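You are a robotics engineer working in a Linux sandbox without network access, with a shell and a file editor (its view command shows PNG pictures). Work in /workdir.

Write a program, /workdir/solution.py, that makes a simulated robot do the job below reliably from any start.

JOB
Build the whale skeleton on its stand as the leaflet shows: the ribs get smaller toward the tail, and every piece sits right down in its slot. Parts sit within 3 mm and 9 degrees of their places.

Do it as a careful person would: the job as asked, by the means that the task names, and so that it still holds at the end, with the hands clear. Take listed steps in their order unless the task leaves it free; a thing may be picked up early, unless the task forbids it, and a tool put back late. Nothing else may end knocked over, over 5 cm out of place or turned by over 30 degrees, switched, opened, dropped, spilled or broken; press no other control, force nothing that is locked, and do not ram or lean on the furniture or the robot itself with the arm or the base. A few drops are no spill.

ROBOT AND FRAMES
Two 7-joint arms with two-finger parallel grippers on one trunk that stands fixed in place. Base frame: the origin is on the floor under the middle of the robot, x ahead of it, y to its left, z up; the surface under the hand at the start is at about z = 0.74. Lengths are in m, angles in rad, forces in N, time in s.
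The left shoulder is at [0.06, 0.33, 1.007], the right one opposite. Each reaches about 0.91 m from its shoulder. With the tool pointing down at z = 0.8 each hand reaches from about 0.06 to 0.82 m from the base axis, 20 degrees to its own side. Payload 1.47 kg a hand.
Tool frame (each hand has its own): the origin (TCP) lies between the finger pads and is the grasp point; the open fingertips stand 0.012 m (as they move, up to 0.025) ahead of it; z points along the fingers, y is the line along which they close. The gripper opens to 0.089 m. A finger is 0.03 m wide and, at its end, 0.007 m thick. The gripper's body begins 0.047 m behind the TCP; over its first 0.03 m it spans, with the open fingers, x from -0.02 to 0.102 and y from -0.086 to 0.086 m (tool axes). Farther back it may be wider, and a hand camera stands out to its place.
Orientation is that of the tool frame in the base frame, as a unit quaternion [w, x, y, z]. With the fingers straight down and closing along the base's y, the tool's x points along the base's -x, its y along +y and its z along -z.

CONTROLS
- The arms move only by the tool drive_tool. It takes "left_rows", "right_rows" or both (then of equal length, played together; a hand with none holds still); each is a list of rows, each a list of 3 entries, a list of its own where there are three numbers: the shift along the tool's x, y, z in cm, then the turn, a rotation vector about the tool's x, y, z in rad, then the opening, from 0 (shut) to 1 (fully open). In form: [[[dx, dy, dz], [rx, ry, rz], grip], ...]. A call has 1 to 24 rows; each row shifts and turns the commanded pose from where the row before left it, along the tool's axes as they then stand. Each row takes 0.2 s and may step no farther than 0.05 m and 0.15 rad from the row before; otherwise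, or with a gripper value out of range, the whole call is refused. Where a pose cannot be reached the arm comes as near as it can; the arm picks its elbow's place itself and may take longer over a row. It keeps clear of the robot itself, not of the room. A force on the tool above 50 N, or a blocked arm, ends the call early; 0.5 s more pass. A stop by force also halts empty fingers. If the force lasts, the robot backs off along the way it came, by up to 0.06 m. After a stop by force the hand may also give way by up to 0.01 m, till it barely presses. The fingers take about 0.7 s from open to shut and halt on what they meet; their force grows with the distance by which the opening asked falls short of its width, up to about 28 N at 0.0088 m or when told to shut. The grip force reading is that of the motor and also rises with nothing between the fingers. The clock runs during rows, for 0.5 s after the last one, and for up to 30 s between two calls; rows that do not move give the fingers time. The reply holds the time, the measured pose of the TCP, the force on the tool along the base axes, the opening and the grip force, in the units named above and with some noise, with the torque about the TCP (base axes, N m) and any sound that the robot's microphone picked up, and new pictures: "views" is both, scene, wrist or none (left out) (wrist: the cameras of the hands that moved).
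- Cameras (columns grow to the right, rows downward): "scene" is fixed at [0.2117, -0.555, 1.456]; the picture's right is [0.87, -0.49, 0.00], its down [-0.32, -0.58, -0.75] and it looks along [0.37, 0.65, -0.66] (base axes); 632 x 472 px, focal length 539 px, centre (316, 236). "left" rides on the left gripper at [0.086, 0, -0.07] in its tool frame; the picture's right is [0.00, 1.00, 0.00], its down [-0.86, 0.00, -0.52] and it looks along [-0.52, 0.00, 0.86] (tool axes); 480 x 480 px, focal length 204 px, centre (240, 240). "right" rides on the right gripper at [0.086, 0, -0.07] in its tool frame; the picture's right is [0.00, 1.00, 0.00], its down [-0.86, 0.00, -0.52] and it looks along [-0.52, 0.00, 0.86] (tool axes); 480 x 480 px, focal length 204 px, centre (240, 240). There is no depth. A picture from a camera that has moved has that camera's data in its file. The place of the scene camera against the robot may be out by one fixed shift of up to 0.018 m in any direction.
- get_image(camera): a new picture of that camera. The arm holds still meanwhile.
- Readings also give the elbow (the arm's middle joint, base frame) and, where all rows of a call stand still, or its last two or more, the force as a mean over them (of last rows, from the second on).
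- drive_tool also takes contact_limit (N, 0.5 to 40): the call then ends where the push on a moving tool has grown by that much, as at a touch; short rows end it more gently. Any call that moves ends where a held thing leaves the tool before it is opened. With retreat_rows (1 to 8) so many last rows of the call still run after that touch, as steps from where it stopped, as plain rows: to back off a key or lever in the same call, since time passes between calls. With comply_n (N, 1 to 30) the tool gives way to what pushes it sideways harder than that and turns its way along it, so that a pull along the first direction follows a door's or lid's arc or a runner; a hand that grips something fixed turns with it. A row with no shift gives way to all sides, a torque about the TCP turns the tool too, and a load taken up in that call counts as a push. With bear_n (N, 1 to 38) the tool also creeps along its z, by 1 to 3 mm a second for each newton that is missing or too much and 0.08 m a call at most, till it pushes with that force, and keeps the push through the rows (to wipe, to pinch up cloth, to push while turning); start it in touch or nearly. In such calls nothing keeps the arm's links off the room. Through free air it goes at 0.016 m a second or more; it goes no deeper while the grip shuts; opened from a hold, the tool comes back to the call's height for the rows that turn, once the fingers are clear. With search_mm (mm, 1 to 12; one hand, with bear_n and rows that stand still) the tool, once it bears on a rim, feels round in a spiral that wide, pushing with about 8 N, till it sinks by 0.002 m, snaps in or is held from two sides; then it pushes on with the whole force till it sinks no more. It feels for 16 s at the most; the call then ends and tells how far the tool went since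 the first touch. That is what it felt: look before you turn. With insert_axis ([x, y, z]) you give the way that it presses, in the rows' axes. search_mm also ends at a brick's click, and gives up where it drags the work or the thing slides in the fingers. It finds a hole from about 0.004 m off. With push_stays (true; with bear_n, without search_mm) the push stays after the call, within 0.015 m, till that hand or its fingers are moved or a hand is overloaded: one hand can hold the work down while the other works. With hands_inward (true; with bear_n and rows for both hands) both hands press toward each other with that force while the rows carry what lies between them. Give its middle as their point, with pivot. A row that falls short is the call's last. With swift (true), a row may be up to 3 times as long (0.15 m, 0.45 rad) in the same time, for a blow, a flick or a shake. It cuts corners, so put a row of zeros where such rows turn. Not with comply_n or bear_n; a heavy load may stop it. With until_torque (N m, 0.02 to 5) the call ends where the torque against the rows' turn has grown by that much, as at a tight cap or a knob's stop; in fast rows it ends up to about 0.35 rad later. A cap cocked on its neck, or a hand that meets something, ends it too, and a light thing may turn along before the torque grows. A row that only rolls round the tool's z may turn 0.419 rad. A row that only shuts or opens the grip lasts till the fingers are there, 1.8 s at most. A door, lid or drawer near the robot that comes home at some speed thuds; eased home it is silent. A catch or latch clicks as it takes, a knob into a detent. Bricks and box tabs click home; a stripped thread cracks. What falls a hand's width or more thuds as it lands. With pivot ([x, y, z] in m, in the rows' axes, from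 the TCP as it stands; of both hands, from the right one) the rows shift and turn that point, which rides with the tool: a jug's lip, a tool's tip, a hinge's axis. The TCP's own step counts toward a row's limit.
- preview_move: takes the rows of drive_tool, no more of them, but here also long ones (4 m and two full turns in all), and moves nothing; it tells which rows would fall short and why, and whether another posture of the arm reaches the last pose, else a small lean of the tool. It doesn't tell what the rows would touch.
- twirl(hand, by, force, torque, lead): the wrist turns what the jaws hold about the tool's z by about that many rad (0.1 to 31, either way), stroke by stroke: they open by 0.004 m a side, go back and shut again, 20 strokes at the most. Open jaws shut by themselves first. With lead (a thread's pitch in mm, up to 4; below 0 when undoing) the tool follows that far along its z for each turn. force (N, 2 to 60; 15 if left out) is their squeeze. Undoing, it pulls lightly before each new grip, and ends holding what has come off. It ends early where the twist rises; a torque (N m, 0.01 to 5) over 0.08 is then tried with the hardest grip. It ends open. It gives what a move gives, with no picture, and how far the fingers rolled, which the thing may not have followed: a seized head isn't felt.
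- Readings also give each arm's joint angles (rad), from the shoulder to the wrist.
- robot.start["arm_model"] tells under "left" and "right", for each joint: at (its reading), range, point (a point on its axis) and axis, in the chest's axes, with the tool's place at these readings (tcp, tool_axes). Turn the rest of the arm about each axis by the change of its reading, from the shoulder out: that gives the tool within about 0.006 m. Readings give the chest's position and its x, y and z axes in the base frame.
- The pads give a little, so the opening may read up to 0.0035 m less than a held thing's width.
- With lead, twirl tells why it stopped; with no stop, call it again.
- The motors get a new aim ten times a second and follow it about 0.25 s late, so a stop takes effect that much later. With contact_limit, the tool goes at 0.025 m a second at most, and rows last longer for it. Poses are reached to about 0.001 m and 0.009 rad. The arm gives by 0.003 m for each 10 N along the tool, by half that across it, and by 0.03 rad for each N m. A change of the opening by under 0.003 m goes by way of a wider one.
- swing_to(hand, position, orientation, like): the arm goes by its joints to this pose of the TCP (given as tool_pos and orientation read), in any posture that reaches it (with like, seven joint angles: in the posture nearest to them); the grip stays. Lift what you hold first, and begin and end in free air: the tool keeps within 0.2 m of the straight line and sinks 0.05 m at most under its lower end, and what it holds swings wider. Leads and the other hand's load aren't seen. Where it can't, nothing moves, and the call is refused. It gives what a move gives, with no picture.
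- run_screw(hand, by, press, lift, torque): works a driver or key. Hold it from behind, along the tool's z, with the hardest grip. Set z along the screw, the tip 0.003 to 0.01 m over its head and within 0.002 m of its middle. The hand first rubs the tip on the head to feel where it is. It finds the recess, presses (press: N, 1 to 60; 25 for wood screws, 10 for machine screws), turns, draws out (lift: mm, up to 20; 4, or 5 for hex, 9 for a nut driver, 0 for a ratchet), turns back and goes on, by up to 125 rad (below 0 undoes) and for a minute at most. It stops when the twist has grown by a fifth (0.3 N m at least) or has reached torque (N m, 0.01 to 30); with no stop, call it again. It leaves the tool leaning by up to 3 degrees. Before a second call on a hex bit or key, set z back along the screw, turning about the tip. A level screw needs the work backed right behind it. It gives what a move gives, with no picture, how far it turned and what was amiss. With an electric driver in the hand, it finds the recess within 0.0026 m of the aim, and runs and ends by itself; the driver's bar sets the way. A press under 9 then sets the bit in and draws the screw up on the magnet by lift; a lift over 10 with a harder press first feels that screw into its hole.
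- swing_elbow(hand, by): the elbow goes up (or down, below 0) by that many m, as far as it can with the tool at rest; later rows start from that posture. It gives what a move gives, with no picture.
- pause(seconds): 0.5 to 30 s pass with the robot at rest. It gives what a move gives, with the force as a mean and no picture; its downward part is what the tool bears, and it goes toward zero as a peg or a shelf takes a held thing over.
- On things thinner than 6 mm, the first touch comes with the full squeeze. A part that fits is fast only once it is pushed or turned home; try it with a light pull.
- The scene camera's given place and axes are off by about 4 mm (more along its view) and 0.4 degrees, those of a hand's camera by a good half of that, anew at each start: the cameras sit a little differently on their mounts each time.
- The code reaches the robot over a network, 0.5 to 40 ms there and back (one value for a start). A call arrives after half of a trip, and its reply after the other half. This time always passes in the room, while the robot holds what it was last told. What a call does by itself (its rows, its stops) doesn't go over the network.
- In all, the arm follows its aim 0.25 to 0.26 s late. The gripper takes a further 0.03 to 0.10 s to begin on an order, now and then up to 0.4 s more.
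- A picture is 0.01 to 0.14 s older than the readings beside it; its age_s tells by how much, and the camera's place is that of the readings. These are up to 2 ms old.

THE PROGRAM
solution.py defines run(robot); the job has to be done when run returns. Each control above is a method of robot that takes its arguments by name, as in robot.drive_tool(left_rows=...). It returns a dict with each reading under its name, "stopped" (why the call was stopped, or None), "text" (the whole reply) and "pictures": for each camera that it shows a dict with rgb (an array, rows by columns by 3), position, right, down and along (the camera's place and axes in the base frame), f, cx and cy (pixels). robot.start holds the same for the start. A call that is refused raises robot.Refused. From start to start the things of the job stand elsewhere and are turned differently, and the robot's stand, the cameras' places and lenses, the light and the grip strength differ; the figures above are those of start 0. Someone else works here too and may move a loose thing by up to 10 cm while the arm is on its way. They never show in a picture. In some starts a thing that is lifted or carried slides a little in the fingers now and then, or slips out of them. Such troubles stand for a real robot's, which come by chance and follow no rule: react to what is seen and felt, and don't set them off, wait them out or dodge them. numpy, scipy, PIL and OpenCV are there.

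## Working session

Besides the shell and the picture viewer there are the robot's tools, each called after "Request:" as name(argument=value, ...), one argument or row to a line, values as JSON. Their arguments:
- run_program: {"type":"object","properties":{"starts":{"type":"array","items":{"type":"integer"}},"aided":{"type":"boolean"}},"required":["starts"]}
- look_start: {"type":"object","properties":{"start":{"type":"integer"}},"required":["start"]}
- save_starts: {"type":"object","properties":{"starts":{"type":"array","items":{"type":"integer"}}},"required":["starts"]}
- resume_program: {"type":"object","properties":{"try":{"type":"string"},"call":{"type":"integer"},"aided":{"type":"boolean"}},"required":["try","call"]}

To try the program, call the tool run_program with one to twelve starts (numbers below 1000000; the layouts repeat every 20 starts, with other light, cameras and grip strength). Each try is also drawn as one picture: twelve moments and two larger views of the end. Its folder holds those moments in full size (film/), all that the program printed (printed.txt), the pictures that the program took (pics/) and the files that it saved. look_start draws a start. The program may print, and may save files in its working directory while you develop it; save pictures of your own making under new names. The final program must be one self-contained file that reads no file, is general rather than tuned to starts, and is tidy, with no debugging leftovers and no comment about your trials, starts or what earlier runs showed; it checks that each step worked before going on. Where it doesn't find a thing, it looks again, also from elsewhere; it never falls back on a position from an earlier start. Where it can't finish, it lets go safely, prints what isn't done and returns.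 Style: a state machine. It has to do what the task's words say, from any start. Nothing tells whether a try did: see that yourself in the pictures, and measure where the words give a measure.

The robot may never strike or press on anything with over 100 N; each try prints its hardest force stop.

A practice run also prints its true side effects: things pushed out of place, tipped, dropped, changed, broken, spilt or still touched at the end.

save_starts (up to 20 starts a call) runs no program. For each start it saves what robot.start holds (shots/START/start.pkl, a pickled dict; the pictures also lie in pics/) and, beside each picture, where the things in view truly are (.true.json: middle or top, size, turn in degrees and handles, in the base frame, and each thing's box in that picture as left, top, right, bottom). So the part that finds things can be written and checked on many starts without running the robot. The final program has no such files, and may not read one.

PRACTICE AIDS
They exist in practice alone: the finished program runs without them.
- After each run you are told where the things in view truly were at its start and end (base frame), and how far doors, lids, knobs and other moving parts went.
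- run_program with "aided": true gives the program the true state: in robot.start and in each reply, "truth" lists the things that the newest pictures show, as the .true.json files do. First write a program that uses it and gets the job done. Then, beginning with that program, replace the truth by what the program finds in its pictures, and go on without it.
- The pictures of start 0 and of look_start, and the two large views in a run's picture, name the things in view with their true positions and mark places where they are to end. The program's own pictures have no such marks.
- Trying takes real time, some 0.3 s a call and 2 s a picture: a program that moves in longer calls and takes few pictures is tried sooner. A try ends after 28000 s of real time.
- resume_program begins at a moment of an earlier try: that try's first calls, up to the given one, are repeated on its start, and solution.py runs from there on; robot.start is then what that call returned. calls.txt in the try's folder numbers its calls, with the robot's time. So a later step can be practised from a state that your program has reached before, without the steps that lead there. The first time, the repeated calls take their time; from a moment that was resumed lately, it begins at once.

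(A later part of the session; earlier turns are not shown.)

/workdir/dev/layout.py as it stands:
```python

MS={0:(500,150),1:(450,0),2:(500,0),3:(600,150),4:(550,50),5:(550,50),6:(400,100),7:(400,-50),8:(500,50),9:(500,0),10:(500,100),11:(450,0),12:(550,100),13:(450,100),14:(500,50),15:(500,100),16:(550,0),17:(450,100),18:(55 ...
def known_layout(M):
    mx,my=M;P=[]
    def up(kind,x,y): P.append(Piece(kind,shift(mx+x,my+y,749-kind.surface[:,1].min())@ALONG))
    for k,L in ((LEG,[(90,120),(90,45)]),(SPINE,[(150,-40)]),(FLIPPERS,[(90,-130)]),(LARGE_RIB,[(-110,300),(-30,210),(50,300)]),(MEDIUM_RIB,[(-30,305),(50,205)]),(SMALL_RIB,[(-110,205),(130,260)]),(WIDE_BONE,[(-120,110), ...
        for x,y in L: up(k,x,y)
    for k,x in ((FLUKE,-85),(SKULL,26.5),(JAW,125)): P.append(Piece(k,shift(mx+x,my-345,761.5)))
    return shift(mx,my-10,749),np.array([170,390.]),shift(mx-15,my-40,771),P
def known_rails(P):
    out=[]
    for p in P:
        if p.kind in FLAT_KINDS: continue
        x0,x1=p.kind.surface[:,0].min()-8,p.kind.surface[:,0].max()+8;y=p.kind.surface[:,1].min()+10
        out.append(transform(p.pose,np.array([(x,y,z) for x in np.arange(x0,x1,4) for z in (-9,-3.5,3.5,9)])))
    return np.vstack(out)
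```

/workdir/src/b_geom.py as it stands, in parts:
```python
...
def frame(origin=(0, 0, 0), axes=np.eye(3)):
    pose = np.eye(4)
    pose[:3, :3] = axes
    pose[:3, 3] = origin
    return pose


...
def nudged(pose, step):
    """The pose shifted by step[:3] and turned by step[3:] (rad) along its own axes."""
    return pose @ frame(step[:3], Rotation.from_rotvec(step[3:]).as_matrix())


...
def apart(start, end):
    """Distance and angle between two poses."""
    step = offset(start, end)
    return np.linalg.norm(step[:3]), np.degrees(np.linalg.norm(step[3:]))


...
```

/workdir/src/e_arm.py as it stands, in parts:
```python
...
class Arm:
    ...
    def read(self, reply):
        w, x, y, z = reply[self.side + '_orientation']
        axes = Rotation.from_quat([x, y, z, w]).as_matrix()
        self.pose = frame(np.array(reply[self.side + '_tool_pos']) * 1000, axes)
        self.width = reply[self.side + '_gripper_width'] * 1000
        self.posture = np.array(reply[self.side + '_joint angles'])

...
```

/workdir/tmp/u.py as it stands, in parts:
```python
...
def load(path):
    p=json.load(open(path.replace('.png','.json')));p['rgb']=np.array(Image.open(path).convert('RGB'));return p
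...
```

```bash
cd /workdir; cat > dev/load.py <<'EOF'
import glob,pickle,time,sys,os
for _f in sorted(glob.glob('/workdir/src/[a-y]_*.py')): exec(compile(open(_f).read(),_f,'exec'))
exec(open('/workdir/dev/layout.py').read())
np.set_printoptions(suppress=True,precision=2,linewidth=200)
def unpack(r):
    if isinstance(r,dict) and r.get('pictures'):
        r=dict(r);r['pictures']={k:dict(p,rgb=cv2.imdecode(p['rgb'],1)) for k,p in r['pictures'].items()}
    return r
def getlog(run): return pickle.load(open(glob.glob(f'/workdir/runs/{run}*')[0]+'/log.pkl','rb'))
def rpose(r,h):
    w,x,y,z=r[h+'_orientation'];return frame(np.array(r[h+'_tool_pos'])*1000,Rotation.from_quat([x,y,z,w]).as_matrix())
EOF
cat > dev/t_err.py <<'EOF'
exec(open('/workdir/dev/load.py').read())
log,notes=getlog(sys.argv[1]);a,b=int(sys.argv[2]),int(sys.argv[3])
cmd={h:rpose(log[0][2],h) for h in('left','right')}
for i,(n,kw,r,t) in enumerate(log):
    if isinstance(r,str) or n in('start','get_image','pause'): continue
    if n=='swing_to':
        h=kw['hand'];w,x,y,z=kw['orientation'];cmd[h]=frame(np.array(kw['position'])*1000,Rotation.from_quat([x,y,z,w]).as_matrix());rows=[]
    else:
        h='left' if 'left_rows' in kw else 'right';rows=kw[h+'_rows']
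        for d,v,g in rows: cmd[h]=nudged(cmd[h],np.r_[np.array(d)*10,v])
    p=rpose(r,h)
    if a<=i<b: print(i,n[:5],h[0],len(rows),'t',r['t'],p[:3,3].round(),'err',(p-cmd[h])[:3,3].round(1),'ang',round(apart(p,cmd[h])[1],2),np.round(np.degrees(r[h+'_joint angles'])),r.get(h+'_mean force',''),(r['stopped'] or '')[20:60])
    if r['stopped']: cmd[h]=p
EOF
python dev/t_err.py 013_start7 1 90;python dev/t_err.py 013_start3 385 440
```

```text
1 swing l 0 t 3.0 [ 330.  440. 1060.] err [0.2 0.1 0.1] ang 0.16 [-22. -37.   0. 134.   0.  83. -22.]  
2 swing r 0 t 6.0 [ 330. -441. 1060.] err [-0.4 -0.6  0. ] ang 0.2 [-22. -37.   0. 134.   0.  83. -22.]  
3 swing l 0 t 9.6 [ 400.  120. 1120.] err [ 0.3 -0.2  0. ] ang 0.23 [ 30. -14.   2. 107.   1.  88. 121.]  
5 drive l 18 t 13.8 [384. -85. 906.] err [-1.2  0.8  0.4] ang 0.18 [ 39.  15.  14. 109.  -4.  57. 145.]  
7 drive l 16 t 17.6 [368. -90. 905.] err [-0.6  0.2 -0.7] ang 0.11 [ 31.  14.  24. 111.  -7.  56.  59.] [-0.18, -0.17, 0.0] 
9 drive l 16 t 21.5 [384. -95. 905.] err [-0.5 -0.9 -0.6] ang 0.23 [ 21.  19.  35. 107. -12.  58. -29.] [0.21, 0.25, -0.12] 
11 drive l 13 t 24.7 [351. -49. 901.] err [ 0.4 -0.5 -0.3] ang 0.15 [ 19.  -6.  35. 144.  21.  17. -25.]  
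13 drive l 24 t 30.1 [381.  -5. 934.] err [-0.1  0.9 -0.2] ang 0.48 [ -1. -14.  43. 140.  41.  35. 110.]  
14 drive l 3 t 31.3 [383.  -3. 933.] err [-0.   0.7 -0.7] ang 0.11 [ -2. -14.  44. 140.  42.  36. 116.] [-0.06, -0.19, -0.01] 
16 drive l 24 t 36.8 [379.  21. 934.] err [-0.2  0.4  0.3] ang 0.19 [ 13. -10.  28. 135.  15.  46. -24.]  
17 drive l 20 t 41.3 [375.  41. 929.] err [-1.2  1.  -0. ] ang 0.28 [  22.   -6.   20.  130.    2.   56. -139.]  
19 drive l 24 t 46.8 [418.  40. 929.] err [-0.3  0.4  0.2] ang 0.24 [ 17.   1.  22. 122.  -0.  57.  18.]  
20 drive l 5 t 48.4 [424.  40. 929.] err [-0.2 -0.2  0.1] ang 0.23 [ 17.   2.  21. 122.  -1.  57.  39.] [0.03, -0.2, -0.05] 
22 drive l 13 t 51.6 [424. 231. 929.] err [-0.4  1.  -0.4] ang 0.11 [  4. -15.  11. 139.   3.  56.  12.] [0.03, 0.36, 0.23] 
24 drive l 24 t 57.1 [374. 250. 928.] err [-1.4 -0.8 -1.1] ang 0.39 [  28.  -27.  -13.  149.   -7.   58. -138.]  
25 drive l 3 t 58.2 [373. 252. 930.] err [-0.5 -0.5  0.6] ang 0.13 [  29.  -28.  -14.  149.   -8.   58. -144.] [-0.2, 0.06, -0.08] 
27 drive l 24 t 63.6 [ 334.  418. 1060.] err [-0.9  1.3 -0. ] ang 0.26 [-14. -38.  -3. 135.  -2.  83. -36.]  
28 drive l 5 t 65.2 [ 330.  440. 1059.] err [ 0.2  0.3 -0.6] ang 0.4 [-20. -37.  -2. 134.  -1.  83. -21.] [0.33, 0.36, 0.24] 
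29 swing r 0 t 68.7 [ 400. -119. 1120.] err [ 0.5  0.6 -0.3] ang 0.27 [ 29. -14.   3. 107.   1.  88. 121.]  
31 drive r 24 t 74.2 [ 387.  -89. 1120.] err [ 0.3  0.9 -0.4] ang 0.14 [ 47. -13.  -9. 106.  -2.  87. -31.]  
32 drive r 9 t 76.5 [383. -86. 909.] err [-1.6  0.4  2.6] ang 0.16 [ 47.  -8. -10. 136.  -2.  52. -52.]  
34 drive r 16 t 80.3 [369. -91. 906.] err [ 0.3 -0.7 -0.4] ang 0.16 [ 43. -10.  -5. 139.  -1.  52.  39.] [0.05, -0.1, 0.44] 
36 drive r 16 t 84.2 [385. -95. 906.] err [ 0.  -1.   0.4] ang 0.16 [ 33.  -8.   3. 137.   1.  52. 126.] [-0.14, 0.14, 0.26] 
38 drive r 10 t 86.8 [341. -55. 902.] err [0.1 0.6 0.8] ang 0.33 [ 40.  -6.  16. 137. -27.  57. 118.]  
40 drive r 21 t 91.6 [ 383. -177.  934.] err [ 0.5 -0.9 -0.3] ang 0.3 [ 37. -31. -21. 155.  16.  41. 111.] [-0.28, -0.21, -0.15] 
42 drive r 24 t 97.1 [ 380. -168.  934.] err [ 0.7 -0.6 -0. ] ang 0.09 [ 70. -35. -45. 148. -21.  52. -14.]  
43 drive r 20 t 101.7 [ 377. -161.  930.] err [ 0.7 -0.6  0.8] ang 0.34 [ 100.  -46.  -62.  140.  -42.   71. -117.]  
45 drive r 24 t 107.1 [ 418. -161.  929.] err [-0.3 -1.  -0.1] ang 0.12 [ 75. -17. -47. 135. -14.  57.  16.]  
46 drive r 5 t 108.7 [ 424. -160.  929.] err [-0.5  0.5  0.4] ang 0.16 [ 71. -14. -44. 134. -12.  57.  34.] [0.02, -0.05, -0.18] 
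48 drive r 13 t 111.9 [ 424. -350.  929.] err [-0.1 -0.4 -0.3] ang 0.16 [ 56. -31. -54. 140. -28.  62.  20.] [-0.14, -0.06, 0.05] 
50 drive r 24 t 117.4 [ 376. -329.  930.] err [ 0.7 -0.   1. ] ang 0.16 [ 20. -30. -18. 150. -11.  59. 167.]  
51 drive r 3 t 118.5 [ 374. -328.  930.] err [ 0.5 -0.3  0.9] ang 0.21 [ 18. -30. -17. 150. -10.  59. 173.] [-0.14, 0.04, -0.06] 
53 drive r 24 t 124.0 [ 335. -427. 1060.] err [-0.8 -0.7 -0.1] ang 0.26 [ 42. -53. -38. 132. -30.  94.  35.]  
54 drive r 5 t 125.5 [ 329. -441. 1060.] err [-1.1 -0.6 -0.3] ang 0.2 [ 46. -58. -40. 131. -34.  98.  17.] [-0.07, -0.17, -0.18] 
55 drive l 24 t 134.0 [ 490.    9. 1060.] err [-0.3 -0.8  0.1] ang 0.14 [-12.  20.  60.  87. -17.  83. 138.]  
56 drive l 5 t 135.5 [487.  11. 921.] err [-3.4  0.9 -1.9] ang 0.2 [-13.  24.  56. 106. -22.  62. 142.]  
58 drive l 7 t 137.5 [487.  71. 908.] err [-2.8  1.  -0.5] ang 0.16 [-24.  17.  60. 115. -18.  57. 134.]  
60 drive l 3 t 138.7 [486.  69. 886.] err [-3.5 -1.2  0.4] ang 0.2 [-22.  20.  58. 117. -20.  54. 136.]  
61 drive l 8 t 140.9 [488.  69. 858.] err [-1.8 -0.9 -0.1] ang 0.2 [-19.  23.  54. 118. -24.  51. 138.]  
62 drive l 1 t 141.8 [489.  69. 858.] err [-1.3 -0.8  0. ] ang 0.23 [-19.  23.  54. 118. -24.  51. 138.] [0.76, -0.03, -0.1] 
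64 drive l 5 t 143.4 [489.  70. 879.] err [-0.6 -0.3  1.2] ang 0.23 [-21.  20.  56. 117. -21.  54. 136.]  
65 drive l 16 t 147.2 [383. -28. 895.] err [-2.2 -0.6  0.8] ang 0.16 [-24.  28.  79. 119. -32.  59.  72.]  
66 drive l 3 t 148.3 [383. -28. 888.] err [-2.4 -0.5  0.3] ang 0.2 [-23.  28.  78. 120. -33.  58.  72.]  
68 drive l 13 t 150.3 [384. -28. 880.] err [-1.3 -0.8 14.8] ang 0.2 [-22.  29.  76. 120. -34.  57.  72.]  ft hand): the force on the tool changed 
69 drive l 2 t 159.2 [386. -25. 868.] err [  2.7   2.4 -12. ] ang 1.3 [-21.  29.  74. 122. -34.  54.  71.] [-0.27, 0.06, 5.11] ft hand): it sank and bears again, or is
71 drive l 1 t 160.5 [386. -26. 868.] err [-0.2 -0.1  0. ] ang 0.11 [-21.  29.  74. 122. -34.  54.  71.] [0.19, 0.04, 0.07] 
72 drive l 8 t 162.7 [386. -24. 896.] err [-0.1  1.   0. ] ang 0.11 [-25.  26.  78. 120. -30.  57.  69.]  
73 drive l 4 t 164.0 [387. -26. 921.] err [ 0.4 -0.4  0. ] ang 0.11 [-28.  25.  82. 118. -28.  60.  67.]  
75 drive l 16 t 170.2 [490. -66. 923.] err [ 0.2 -0.5  0.3] ang 0.18 [  5.  32.  48.  91. -26.  68. 148.] [-0.2, 0.08, 0.14] 
77 drive l 7 t 172.2 [491.  -6. 910.] err [ 0.6 -0.8  1.7] ang 0.16 [ -5.  25.  49. 103. -21.  61. 142.]  
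79 drive l 3 t 173.4 [490.  -5. 888.] err [-0.3 -0.4  1.9] ang 0.23 [ -5.  27.  49. 105. -24.  59. 144.]  
80 drive l 8 t 175.6 [490.  -5. 859.] err [0.3 0.  1.2] ang 0.23 [ -3.  29.  47. 107. -26.  55. 145.]  
81 drive l 1 t 176.5 [490.  -5. 859.] err [0.3 0.  1.2] ang 0.23 [ -3.  29.  47. 107. -26.  55. 145.] [0.0, -0.19, -0.09] 
83 drive l 5 t 178.1 [491.  -5. 879.] err [0.7 0.3 0.8] ang 0.23 [ -4.  27.  48. 106. -24.  57. 144.]  
84 drive l 16 t 181.8 [ 386. -154.  895.] err [ 0.5 -0.8  0.7] ang 0.34 [ 10.  42.  62.  93. -40.  69.  80.]  
85 drive l 3 t 183.0 [ 386. -154.  889.] err [ 0.5 -1.3  0.8] ang 0.38 [ 10.  42.  61.  94. -40.  68.  81.]  
87 drive l 13 t 186.2 [ 385. -153.  869.] err [ 0.  -0.4  4.2] ang 0.23 [ 10.  44.  61.  95. -42.  67.  81.]  eft hand): the force on the tool changed
89 drive l 1 t 187.2 [ 385. -153.  869.] err [0. 0. 0.] ang 0.0 [ 10.  44.  61.  95. -42.  67.  81.] [-0.07, 0.19, 0.03] 
385 drive l 8 t 639.8 [ 329.  438. 1060.] err [-1.  -1.5  0.2] ang 0.49 [ -3. -39. -13. 134.  -8.  84. -12.] [-0.26, 0.05, 0.41] 
386 drive r 24 t 646.0 [ 475. -270.  883.] err [-0.2 -0.8  0.5] ang 0.23 [   9.   -3.   -1.  135.    0.   48. -115.]  
387 drive r 11 t 648.8 [ 536. -197.  808.] err [-0.1  0.5 -1.3] ang 0.25 [  10.   18.    6.  122.   -3.   40. -156.]  
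388 drive r 8 t 650.9 [ 536. -198.  780.] err [-0.3 -0.2 -0.9] ang 0.25 [  10.   21.    6.  123.   -4.   36. -156.]  
389 drive r 1 t 652.5 [ 536. -198.  780.] err [-0.2 -0.2 -0.7] ang 0.25 [  10.   21.    6.  123.   -4.   36. -156.] [-0.18, 0.16, 0.13] 
391 drive r 5 t 654.1 [ 536. -197.  801.] err [-0.6  0.6 -0.2] ang 0.25 [  10.   19.    6.  123.   -3.   39. -156.]  
392 drive r 15 t 657.7 [606. -56. 898.] err [-0.1 -0.1 -0.1] ang 0.19 [  18.   31.   11.   87.   -6.   63. -144.]  
393 drive r 3 t 658.8 [606. -56. 892.] err [ 0.1 -0.1 -0.3] ang 0.16 [  18.   31.   11.   87.   -6.   62. -144.]  
395 drive r 9 t 661.2 [606. -56. 881.] err [-0.2  0.1  0. ] ang 0.16 [  18.   32.   11.   88.   -7.   61. -144.]  
398 drive r 1 t 662.2 [606. -56. 881.] err [-0.3  0.1 -0.1] ang 0.16 [  18.   32.   11.   88.   -6.   61. -144.] [0.02, -0.01, 0.26] 
399 drive r 8 t 664.3 [606. -56. 908.] err [-0.2 -0.1 -0.7] ang 0.19 [  18.   30.   11.   86.   -6.   64. -144.]  
400 drive r 4 t 665.6 [606. -57. 933.] err [ 0.  -0.3 -0.6] ang 0.19 [  18.   29.   12.   83.   -6.   68. -144.]  
402 drive r 18 t 672.0 [ 725. -226.  822.] err [ 0.3  0.6 -0.5] ang 0.11 [  -3.   50.    5.   71.   30.   63. -105.]  
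404 drive r 3 t 673.1 [ 725. -214.  803.] err [ 0.1  0.8 -0.6] ang 0.11 [  -2.   52.    5.   71.   30.   61. -105.]  
405 drive r 8 t 675.3 [ 725. -201.  779.] err [-0.1  0.6 -0.9] ang 0.11 [  -1.   54.    6.   71.   31.   58. -105.]  
406 drive r 1 t 676.7 [ 725. -201.  779.] err [ 0.3  0.2 -0.6] ang 0.11 [  -1.   54.    6.   71.   31.   58. -105.] [0.0, -0.11, 0.02] 
408 drive r 5 t 678.3 [ 725. -201.  799.] err [-0.4 -0.1 -0.8] ang 0.11 [  -1.   52.    6.   72.   30.   59. -104.]  
409 drive r 24 t 683.9 [632.  98. 956.] err [0.8 0.8 0.6] ang 0.16 [ 25.  40.   7.  70.  26.  57. -72.]  
410 drive r 11 t 686.6 [585. 247. 912.] err [0.3 0.3 0.3] ang 0.11 [ 39.  56.   7.  51.  20.  54. -57.]  
411 drive r 3 t 687.7 [585. 247. 906.] err [0.1 0.1 0.3] ang 0.11 [ 39.  56.   7.  51.  20.  54. -57.]  
413 drive r 9 t 690.1 [586. 247. 896.] err [0.7 0.3 1.7] ang 0.11 [ 39.  57.   8.  52.  20.  52. -58.]  
416 drive r 1 t 691.1 [586. 247. 896.] err [0.7 0.3 1.5] ang 0.11 [ 39.  57.   8.  52.  20.  52. -58.] [-0.1, 0.04, -0.2] 
417 drive r 8 t 693.2 [586. 247. 923.] err [0.7 0.4 1.1] ang 0.11 [ 39.  56.   8.  49.  19.  56. -56.]  
418 drive r 4 t 694.6 [585. 247. 948.] err [0.2 0.2 1. ] ang 0.11 [ 39.  56.   7.  46.  19.  59. -55.]  
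420 drive r 24 t 701.9 [610. -26. 866.] err [ 1.4 -0.   1.3] ang 0.11 [ 13.  30.  10.  99.  34.  45. -92.]  
421 drive r 19 t 706.2 [ 628. -232.  804.] err [ 1.2 -0.5  1.5] ang 0.11 [  -4.   33.    5.  103.   36.   50. -115.]  
422 drive r 8 t 708.3 [ 628. -217.  779.] err [ 1.1 -0.   1.4] ang 0.11 [  -3.   36.    6.  103.   37.   47. -115.]  
423 drive r 1 t 710.0 [ 628. -218.  779.] err [ 1.  -0.1  1.4] ang 0.11 [  -3.   36.    6.  103.   37.   47. -115.] [-0.17, -0.07, 0.09] 
425 drive r 5 t 711.5 [ 628. -217.  799.] err [1.9 0.5 0.9] ang 0.11 [  -3.   34.    6.  102.   37.   49. -114.]  
426 drive r 24 t 717.0 [600.  94. 956.] err [2.  0.1 2. ] ang 0.16 [ 23.  33.  11.  82.  25.  52. -72.]  
427 drive r 10 t 719.5 [586. 230. 912.] err [ 1.2 -0.2  2.3] ang 0.11 [ 36.  52.  11.  57.  18.  52. -58.]  
428 drive r 3 t 720.6 [586. 230. 906.] err [ 1.1 -0.3  2.7] ang 0.11 [ 36.  53.  11.  58.  18.  51. -58.]  
430 drive r 9 t 723.0 [586. 231. 895.] err [1.2 0.5 2.6] ang 0.11 [ 36.  53.  11.  58.  18.  50. -59.]  
433 drive r 1 t 724.0 [586. 231. 895.] err [1.2 0.4 2.5] ang 0.11 [ 36.  53.  11.  58.  18.  50. -59.] [0.05, -0.02, 0.09] 
434 drive r 8 t 726.1 [586. 231. 923.] err [1.1 0.5 3. ] ang 0.11 [ 36.  52.  11.  56.  17.  53. -57.]  
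435 drive r 4 t 727.5 [586. 231. 949.] err [1.  0.5 3.4] ang 0.11 [ 36.  52.  11.  53.  17.  57. -56.]  
437 drive r 24 t 732.9 [561. 212. 949.] err [ 1.2 -0.1  3.3] ang 0.08 [  46.   53.    8.   45.  -15.   72. -116.]  
438 drive r 5 t 734.4 [558. 210. 949.] err [ 1.5 -0.4  3.2] ang 0.06 [  48.   54.    8.   42.  -19.   75. -125.] [-0.11, -0.31, -0.14] 
```

```bash
cd /workdir; ls -l --time-style=full-iso runs/013_start3/log.pkl runs/013_start7/log.pkl runs/013_start3/solution.py runs/013_start7/solution.py; cat >> dev/load.py <<'EOF'
def pics(run):
    "list of dicts: tag, side, picture, last reply, piece note, truth"
    log,notes=getlog(run);out=[];piece=None
    for n in notes:
        if n[1]=='piece': piece=n[2:]
        if n[1]=='pic':
            i=n[0]-1;last=[l[2] for l in log[:i] if isinstance(l[2],dict) and 't' in l[2]][-1]
            out.append(dict(i=i,tag=n[2],side=n[3],raw=log[i][2],last=last,piece=piece,truth=log[i][2].get('truth')))
    return out,log[0][2],notes
def rgb_of(p): return cv2.imdecode(p['raw']['pictures'][p['side']]['rgb'],1)
def bright(im,g=0.7): return (255*(im/255.)**g).astype(np.uint8)
def sheet(ims,n,path='/workdir/tmp/a.png',scale=1):
    ims=[cv2.resize(i,None,fx=scale,fy=scale,interpolation=cv2.INTER_AREA if scale<1 else cv2.INTER_CUBIC) for i in ims]
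    while len(ims)%n: ims.append(ims[0]*0)
    cv2.imwrite(path,np.vstack([np.hstack(ims[i:i+n]) for i in range(0,len(ims),n)])[...,::-1])
EOF
python - <<'EOF'
exec(open('/workdir/dev/load.py').read())
A,_,_=pics('013_start7');B,_,_=pics('013_start3')
sel=[p for p in A if p['piece'] and p['piece'][0]=='fluke'][:4]+[p for p in B if p['piece'] and p['piece'][0] in('fluke','jaw','skull') and p['tag'] in('above','engaged','done')][:8]
print([(p['piece'][0],p['tag']) for p in sel])
sheet([bright(rgb_of(p)) for p in sel],4,scale=0.8)
EOF
```

```text
-rw-r--r-- 1 agent agent 44978606 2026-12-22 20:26:32.962577369 +0000 runs/013_start3/log.pkl
-rw-r--r-- 1 agent agent    40908 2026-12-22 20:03:05.368374825 +0000 runs/013_start3/solution.py
-rw-r--r-- 1 agent agent 48140341 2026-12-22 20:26:14.598576594 +0000 runs/013_start7/log.pkl
-rw-r--r-- 1 agent agent    40908 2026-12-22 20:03:04.420892507 +0000 runs/013_start7/solution.py
[('fluke', 'top'), ('fluke', 'hover'), ('fluke', 'grip'), ('fluke', 'lost'), ('fluke', 'above'), ('fluke', 'engaged'), ('fluke', 'done'), ('jaw', 'above'), ('jaw', 'engaged'), ('jaw', 'done'), ('skull', 'above'), ('skull', 'engaged')]
```

View /workdir/tmp/a.png

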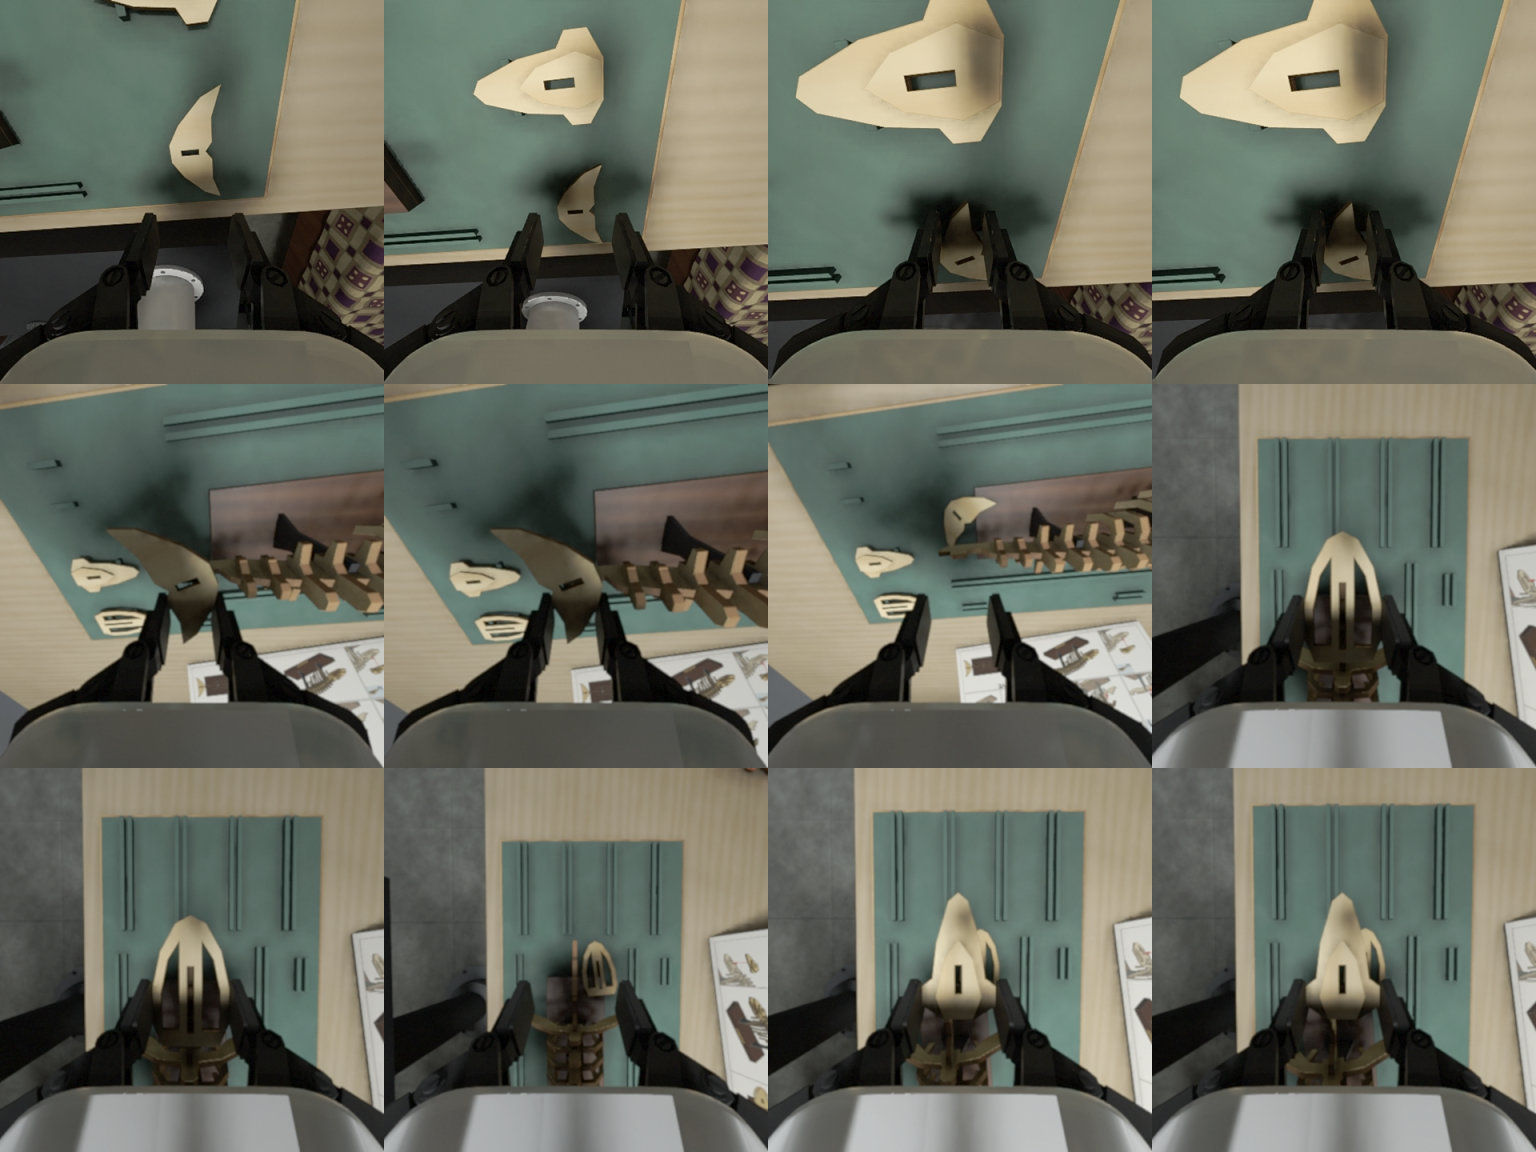

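```bash
cd /workdir; python - <<'EOF'
exec(open('/workdir/dev/load.py').read())
B,_,_=pics('013_start3')
for p in B[-22:]:
    print(p['i'],p['piece'][0],p['tag'],p['last']['t'],rpose(p['last'],'right')[:3,3],[(t['name'][-5:],t['centre'],t['yaw'],t['tilt']) for t in p['truth'] if t['name'] in('whale spine','stand leg','flipper piece')])
log,_=getlog('013_start3')
for i in range(416,436):
    r=log[i][2]
    if 't' in r: print(i,r['t'],r['right_tool_pos'],r['right_force'],r['right_elbow'],[l for l in r['text'].split('\n') if 'heard' in l])
sheet([bright(rgb_of(p)) for p in B[-11:] if p['tag'] in('done','grip','above','final')][:8],4,scale=0.8)
EOF
```

```text
379 narrow tail bone in notch 13 seated 626.4 [ 330.7 -439.7 1060.1] [('d leg', [0.585, 0.173, 0.817], -180.0, 0), ('d leg', [0.585, 0.047, 0.817], -180.0, 0), ('spine', [0.585, 0.114, 0.861], -90.0, 0), ('piece', [0.585, 0.199, 0.854], -179.0, 0)]
383 narrow tail bone in notch 13 done 630.9 [ 330.7 -439.7 1060.1] [('d leg', [0.585, 0.173, 0.817], -180.0, 0), ('d leg', [0.585, 0.047, 0.817], -180.0, 0), ('spine', [0.585, 0.115, 0.861], -90.0, 0), ('piece', [0.585, 0.2, 0.854], -180.0, 0)]
390 fluke grip 652.5 [ 535.9 -197.5  780.5] [('d leg', [0.585, 0.173, 0.817], -180.0, 0), ('d leg', [0.585, 0.047, 0.817], -180.0, 0), ('spine', [0.585, 0.115, 0.861], -90.0, 0), ('piece', [0.585, 0.2, 0.854], -180.0, 0)]
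394 fluke above 658.8 [606.2 -56.4 891.9] [('d leg', [0.585, 0.173, 0.817], -180.0, 0), ('d leg', [0.585, 0.047, 0.817], -180.0, 0), ('spine', [0.585, 0.115, 0.861], -90.0, 0), ('piece', [0.585, 0.2, 0.854], -180.0, 0)]
396 fluke engaged 661.2 [605.9 -56.2 880.7] [('d leg', [0.585, 0.173, 0.817], -180.0, 0), ('d leg', [0.585, 0.047, 0.817], -180.0, 0), ('spine', [0.585, 0.115, 0.863], -90.0, 1), ('piece', [0.585, 0.2, 0.858], -180.0, 1)]
397 fluke seated 661.2 [605.9 -56.2 880.7] [('d leg', [0.585, 0.173, 0.817], -180.0, 0), ('d leg', [0.585, 0.047, 0.817], -180.0, 0), ('spine', [0.585, 0.115, 0.863], -90.0, 1), ('piece', [0.585, 0.2, 0.858], -180.0, 1)]
401 fluke done 665.6 [606.1 -56.6 933.1] [('d leg', [0.585, 0.173, 0.817], -180.0, 0), ('d leg', [0.585, 0.047, 0.817], -180.0, 0), ('spine', [0.585, 0.115, 0.861], -90.0, 0), ('piece', [0.585, 0.2, 0.854], -180.0, 0)]
403 jaw hover 672.0 [ 725.3 -225.7  822.5] [('d leg', [0.585, 0.173, 0.817], -180.0, 0), ('d leg', [0.585, 0.047, 0.817], -180.0, 0), ('spine', [0.585, 0.115, 0.861], -90.0, 0), ('piece', [0.585, 0.2, 0.854], -180.0, 0)]
407 jaw grip 676.7 [ 725.3 -201.1  779.1] [('d leg', [0.585, 0.173, 0.817], -180.0, 0), ('d leg', [0.585, 0.047, 0.817], -180.0, 0), ('spine', [0.585, 0.115, 0.861], -90.0, 0), ('piece', [0.585, 0.2, 0.854], -180.0, 0)]
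412 jaw above 687.7 [585.1 246.8 906. ] [('d leg', [0.585, 0.173, 0.817], -180.0, 0), ('d leg', [0.585, 0.047, 0.817], -180.0, 0), ('spine', [0.585, 0.115, 0.861], -90.0, 0), ('piece', [0.585, 0.2, 0.854], -180.0, 0)]
414 jaw engaged 690.1 [585.7 247.  895.9] [('d leg', [0.585, 0.173, 0.817], -180.0, 0), ('d leg', [0.585, 0.047, 0.817], -180.0, 0), ('spine', [0.585, 0.115, 0.862], -90.0, 1), ('piece', [0.585, 0.2, 0.854], -180.0, 1)]
415 jaw seated 690.1 [585.7 247.  895.9] [('d leg', [0.585, 0.173, 0.817], -180.0, 0), ('d leg', [0.585, 0.047, 0.817], -180.0, 0), ('spine', [0.585, 0.115, 0.862], -90.0, 1), ('piece', [0.585, 0.2, 0.854], -180.0, 1)]
419 jaw done 694.6 [585.2 246.9 948.2] [('d leg', [0.585, 0.173, 0.817], -180.0, 0), ('d leg', [0.585, 0.047, 0.817], -180.0, 0), ('spine', [0.585, 0.115, 0.861], -90.0, 0), ('piece', [0.585, 0.2, 0.854], -180.0, 0)]
424 skull grip 710.0 [ 627.5 -217.5  779.2] [('d leg', [0.58, 0.148, 0.817], -175.0, 0), ('d leg', [0.589, 0.022, 0.817], -175.0, 0), ('spine', [0.584, 0.09, 0.861], -86.0, 0), ('piece', [0.578, 0.175, 0.854], -175.0, 0)]
429 skull above 720.6 [586.1 230.3 906.5] [('d leg', [0.58, 0.148, 0.817], -175.0, 0), ('d leg', [0.589, 0.022, 0.817], -175.0, 0), ('spine', [0.584, 0.09, 0.861], -86.0, 0), ('piece', [0.578, 0.175, 0.854], -175.0, 0)]
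431 skull engaged 723.0 [586.2 231.1 894.9] [('d leg', [0.58, 0.148, 0.817], -175.0, 0), ('d leg', [0.589, 0.022, 0.817], -175.0, 0), ('spine', [0.584, 0.09, 0.863], -86.0, 1), ('piece', [0.578, 0.175, 0.854], -175.0, 1)]
432 skull seated 723.0 [586.2 231.1 894.9] [('d leg', [0.58, 0.148, 0.817], -175.0, 0), ('d leg', [0.589, 0.022, 0.817], -175.0, 0), ('spine', [0.584, 0.09, 0.863], -86.0, 1), ('piece', [0.578, 0.175, 0.854], -175.0, 1)]
436 skull done 727.5 [586.  231.1 948.7] [('d leg', [0.58, 0.148, 0.817], -175.0, 0), ('d leg', [0.589, 0.023, 0.817], -175.0, 0), ('spine', [0.584, 0.09, 0.861], -86.0, 0), ('piece', [0.578, 0.175, 0.854], -175.0, 0)]
439 skull final 734.4 [557.7 209.6 948.8] [('d leg', [0.58, 0.148, 0.817], -175.0, 0), ('d leg', [0.589, 0.023, 0.817], -175.0, 0), ('spine', [0.584, 0.09, 0.861], -86.0, 0), ('piece', [0.578, 0.175, 0.854], -175.0, 0)]
441 skull final 737.8 [557.4  10.5 948.4] [('d leg', [0.58, 0.148, 0.817], -175.0, 0), ('d leg', [0.589, 0.023, 0.817], -175.0, 0), ('spine', [0.584, 0.09, 0.861], -86.0, 0), ('piece', [0.578, 0.175, 0.854], -175.0, 0)]
443 skull final 740.9 [619.3  53.9 984.2] [('d leg', [0.58, 0.148, 0.817], -175.0, 0), ('d leg', [0.589, 0.023, 0.817], -175.0, 0), ('spine', [0.584, 0.09, 0.861], -86.0, 0), ('piece', [0.578, 0.175, 0.854], -175.0, 0)]
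445 skull final 744.5 [634.5 -10.4 933.3] [('d leg', [0.58, 0.148, 0.817], -175.0, 0), ('d leg', [0.589, 0.023, 0.817], -175.0, 0), ('spine', [0.584, 0.09, 0.861], -86.0, 0), ('piece', [0.578, 0.175, 0.854], -175.0, 0)]
416 691.1 [0.5857, 0.247, 0.8957] [-0.5, 0.1, 1.0] [0.2706, -0.1529, 1.1251] ['heard: thud']
417 693.2 [0.5857, 0.2471, 0.9233] [0.4, -0.3, 0.7] [0.2677, -0.1561, 1.1278] []
418 694.6 [0.5852, 0.2469, 0.9482] [-0.5, -0.2, -0.4] [0.2666, -0.1545, 1.1313] []
420 701.9 [0.6101, -0.0265, 0.8655] [0.0, -0.5, -0.8] [0.2473, -0.2783, 1.2338] []
421 706.2 [0.6277, -0.2319, 0.8035] [0.8, -0.2, -0.1] [0.263, -0.3395, 1.2219] []
422 708.3 [0.6276, -0.2174, 0.7792] [-0.5, -0.1, 0.0] [0.2755, -0.336, 1.2116] []
423 710.0 [0.6275, -0.2175, 0.7792] [0.3, 0.6, -0.2] [0.2755, -0.336, 1.2116] []
425 711.5 [0.6284, -0.2169, 0.7987] [0.7, -0.3, -0.5] [0.2659, -0.3346, 1.2212] []
426 717.0 [0.5996, 0.0944, 0.9558] [0.0, 0.6, 0.0] [0.2411, -0.2419, 1.2277] []
427 719.5 [0.5862, 0.2304, 0.9121] [0.0, -0.3, 1.0] [0.268, -0.1688, 1.1451] []
428 720.6 [0.5861, 0.2303, 0.9065] [0.0, -0.2, 0.0] [0.2669, -0.1703, 1.1443] []
430 723.0 [0.5862, 0.2311, 0.8949] [-0.4, -0.2, 0.2] [0.2706, -0.1658, 1.1409] []
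433 724.0 [0.5862, 0.231, 0.8948] [0.3, 1.2, -1.2] [0.2706, -0.1658, 1.1409] []
434 726.1 [0.5861, 0.2311, 0.9233] [0.4, -0.1, 0.2] [0.2678, -0.1664, 1.1461] []
435 727.5 [0.586, 0.2311, 0.9487] [0.5, -0.5, -0.2] [0.2659, -0.1683, 1.1504] []
```

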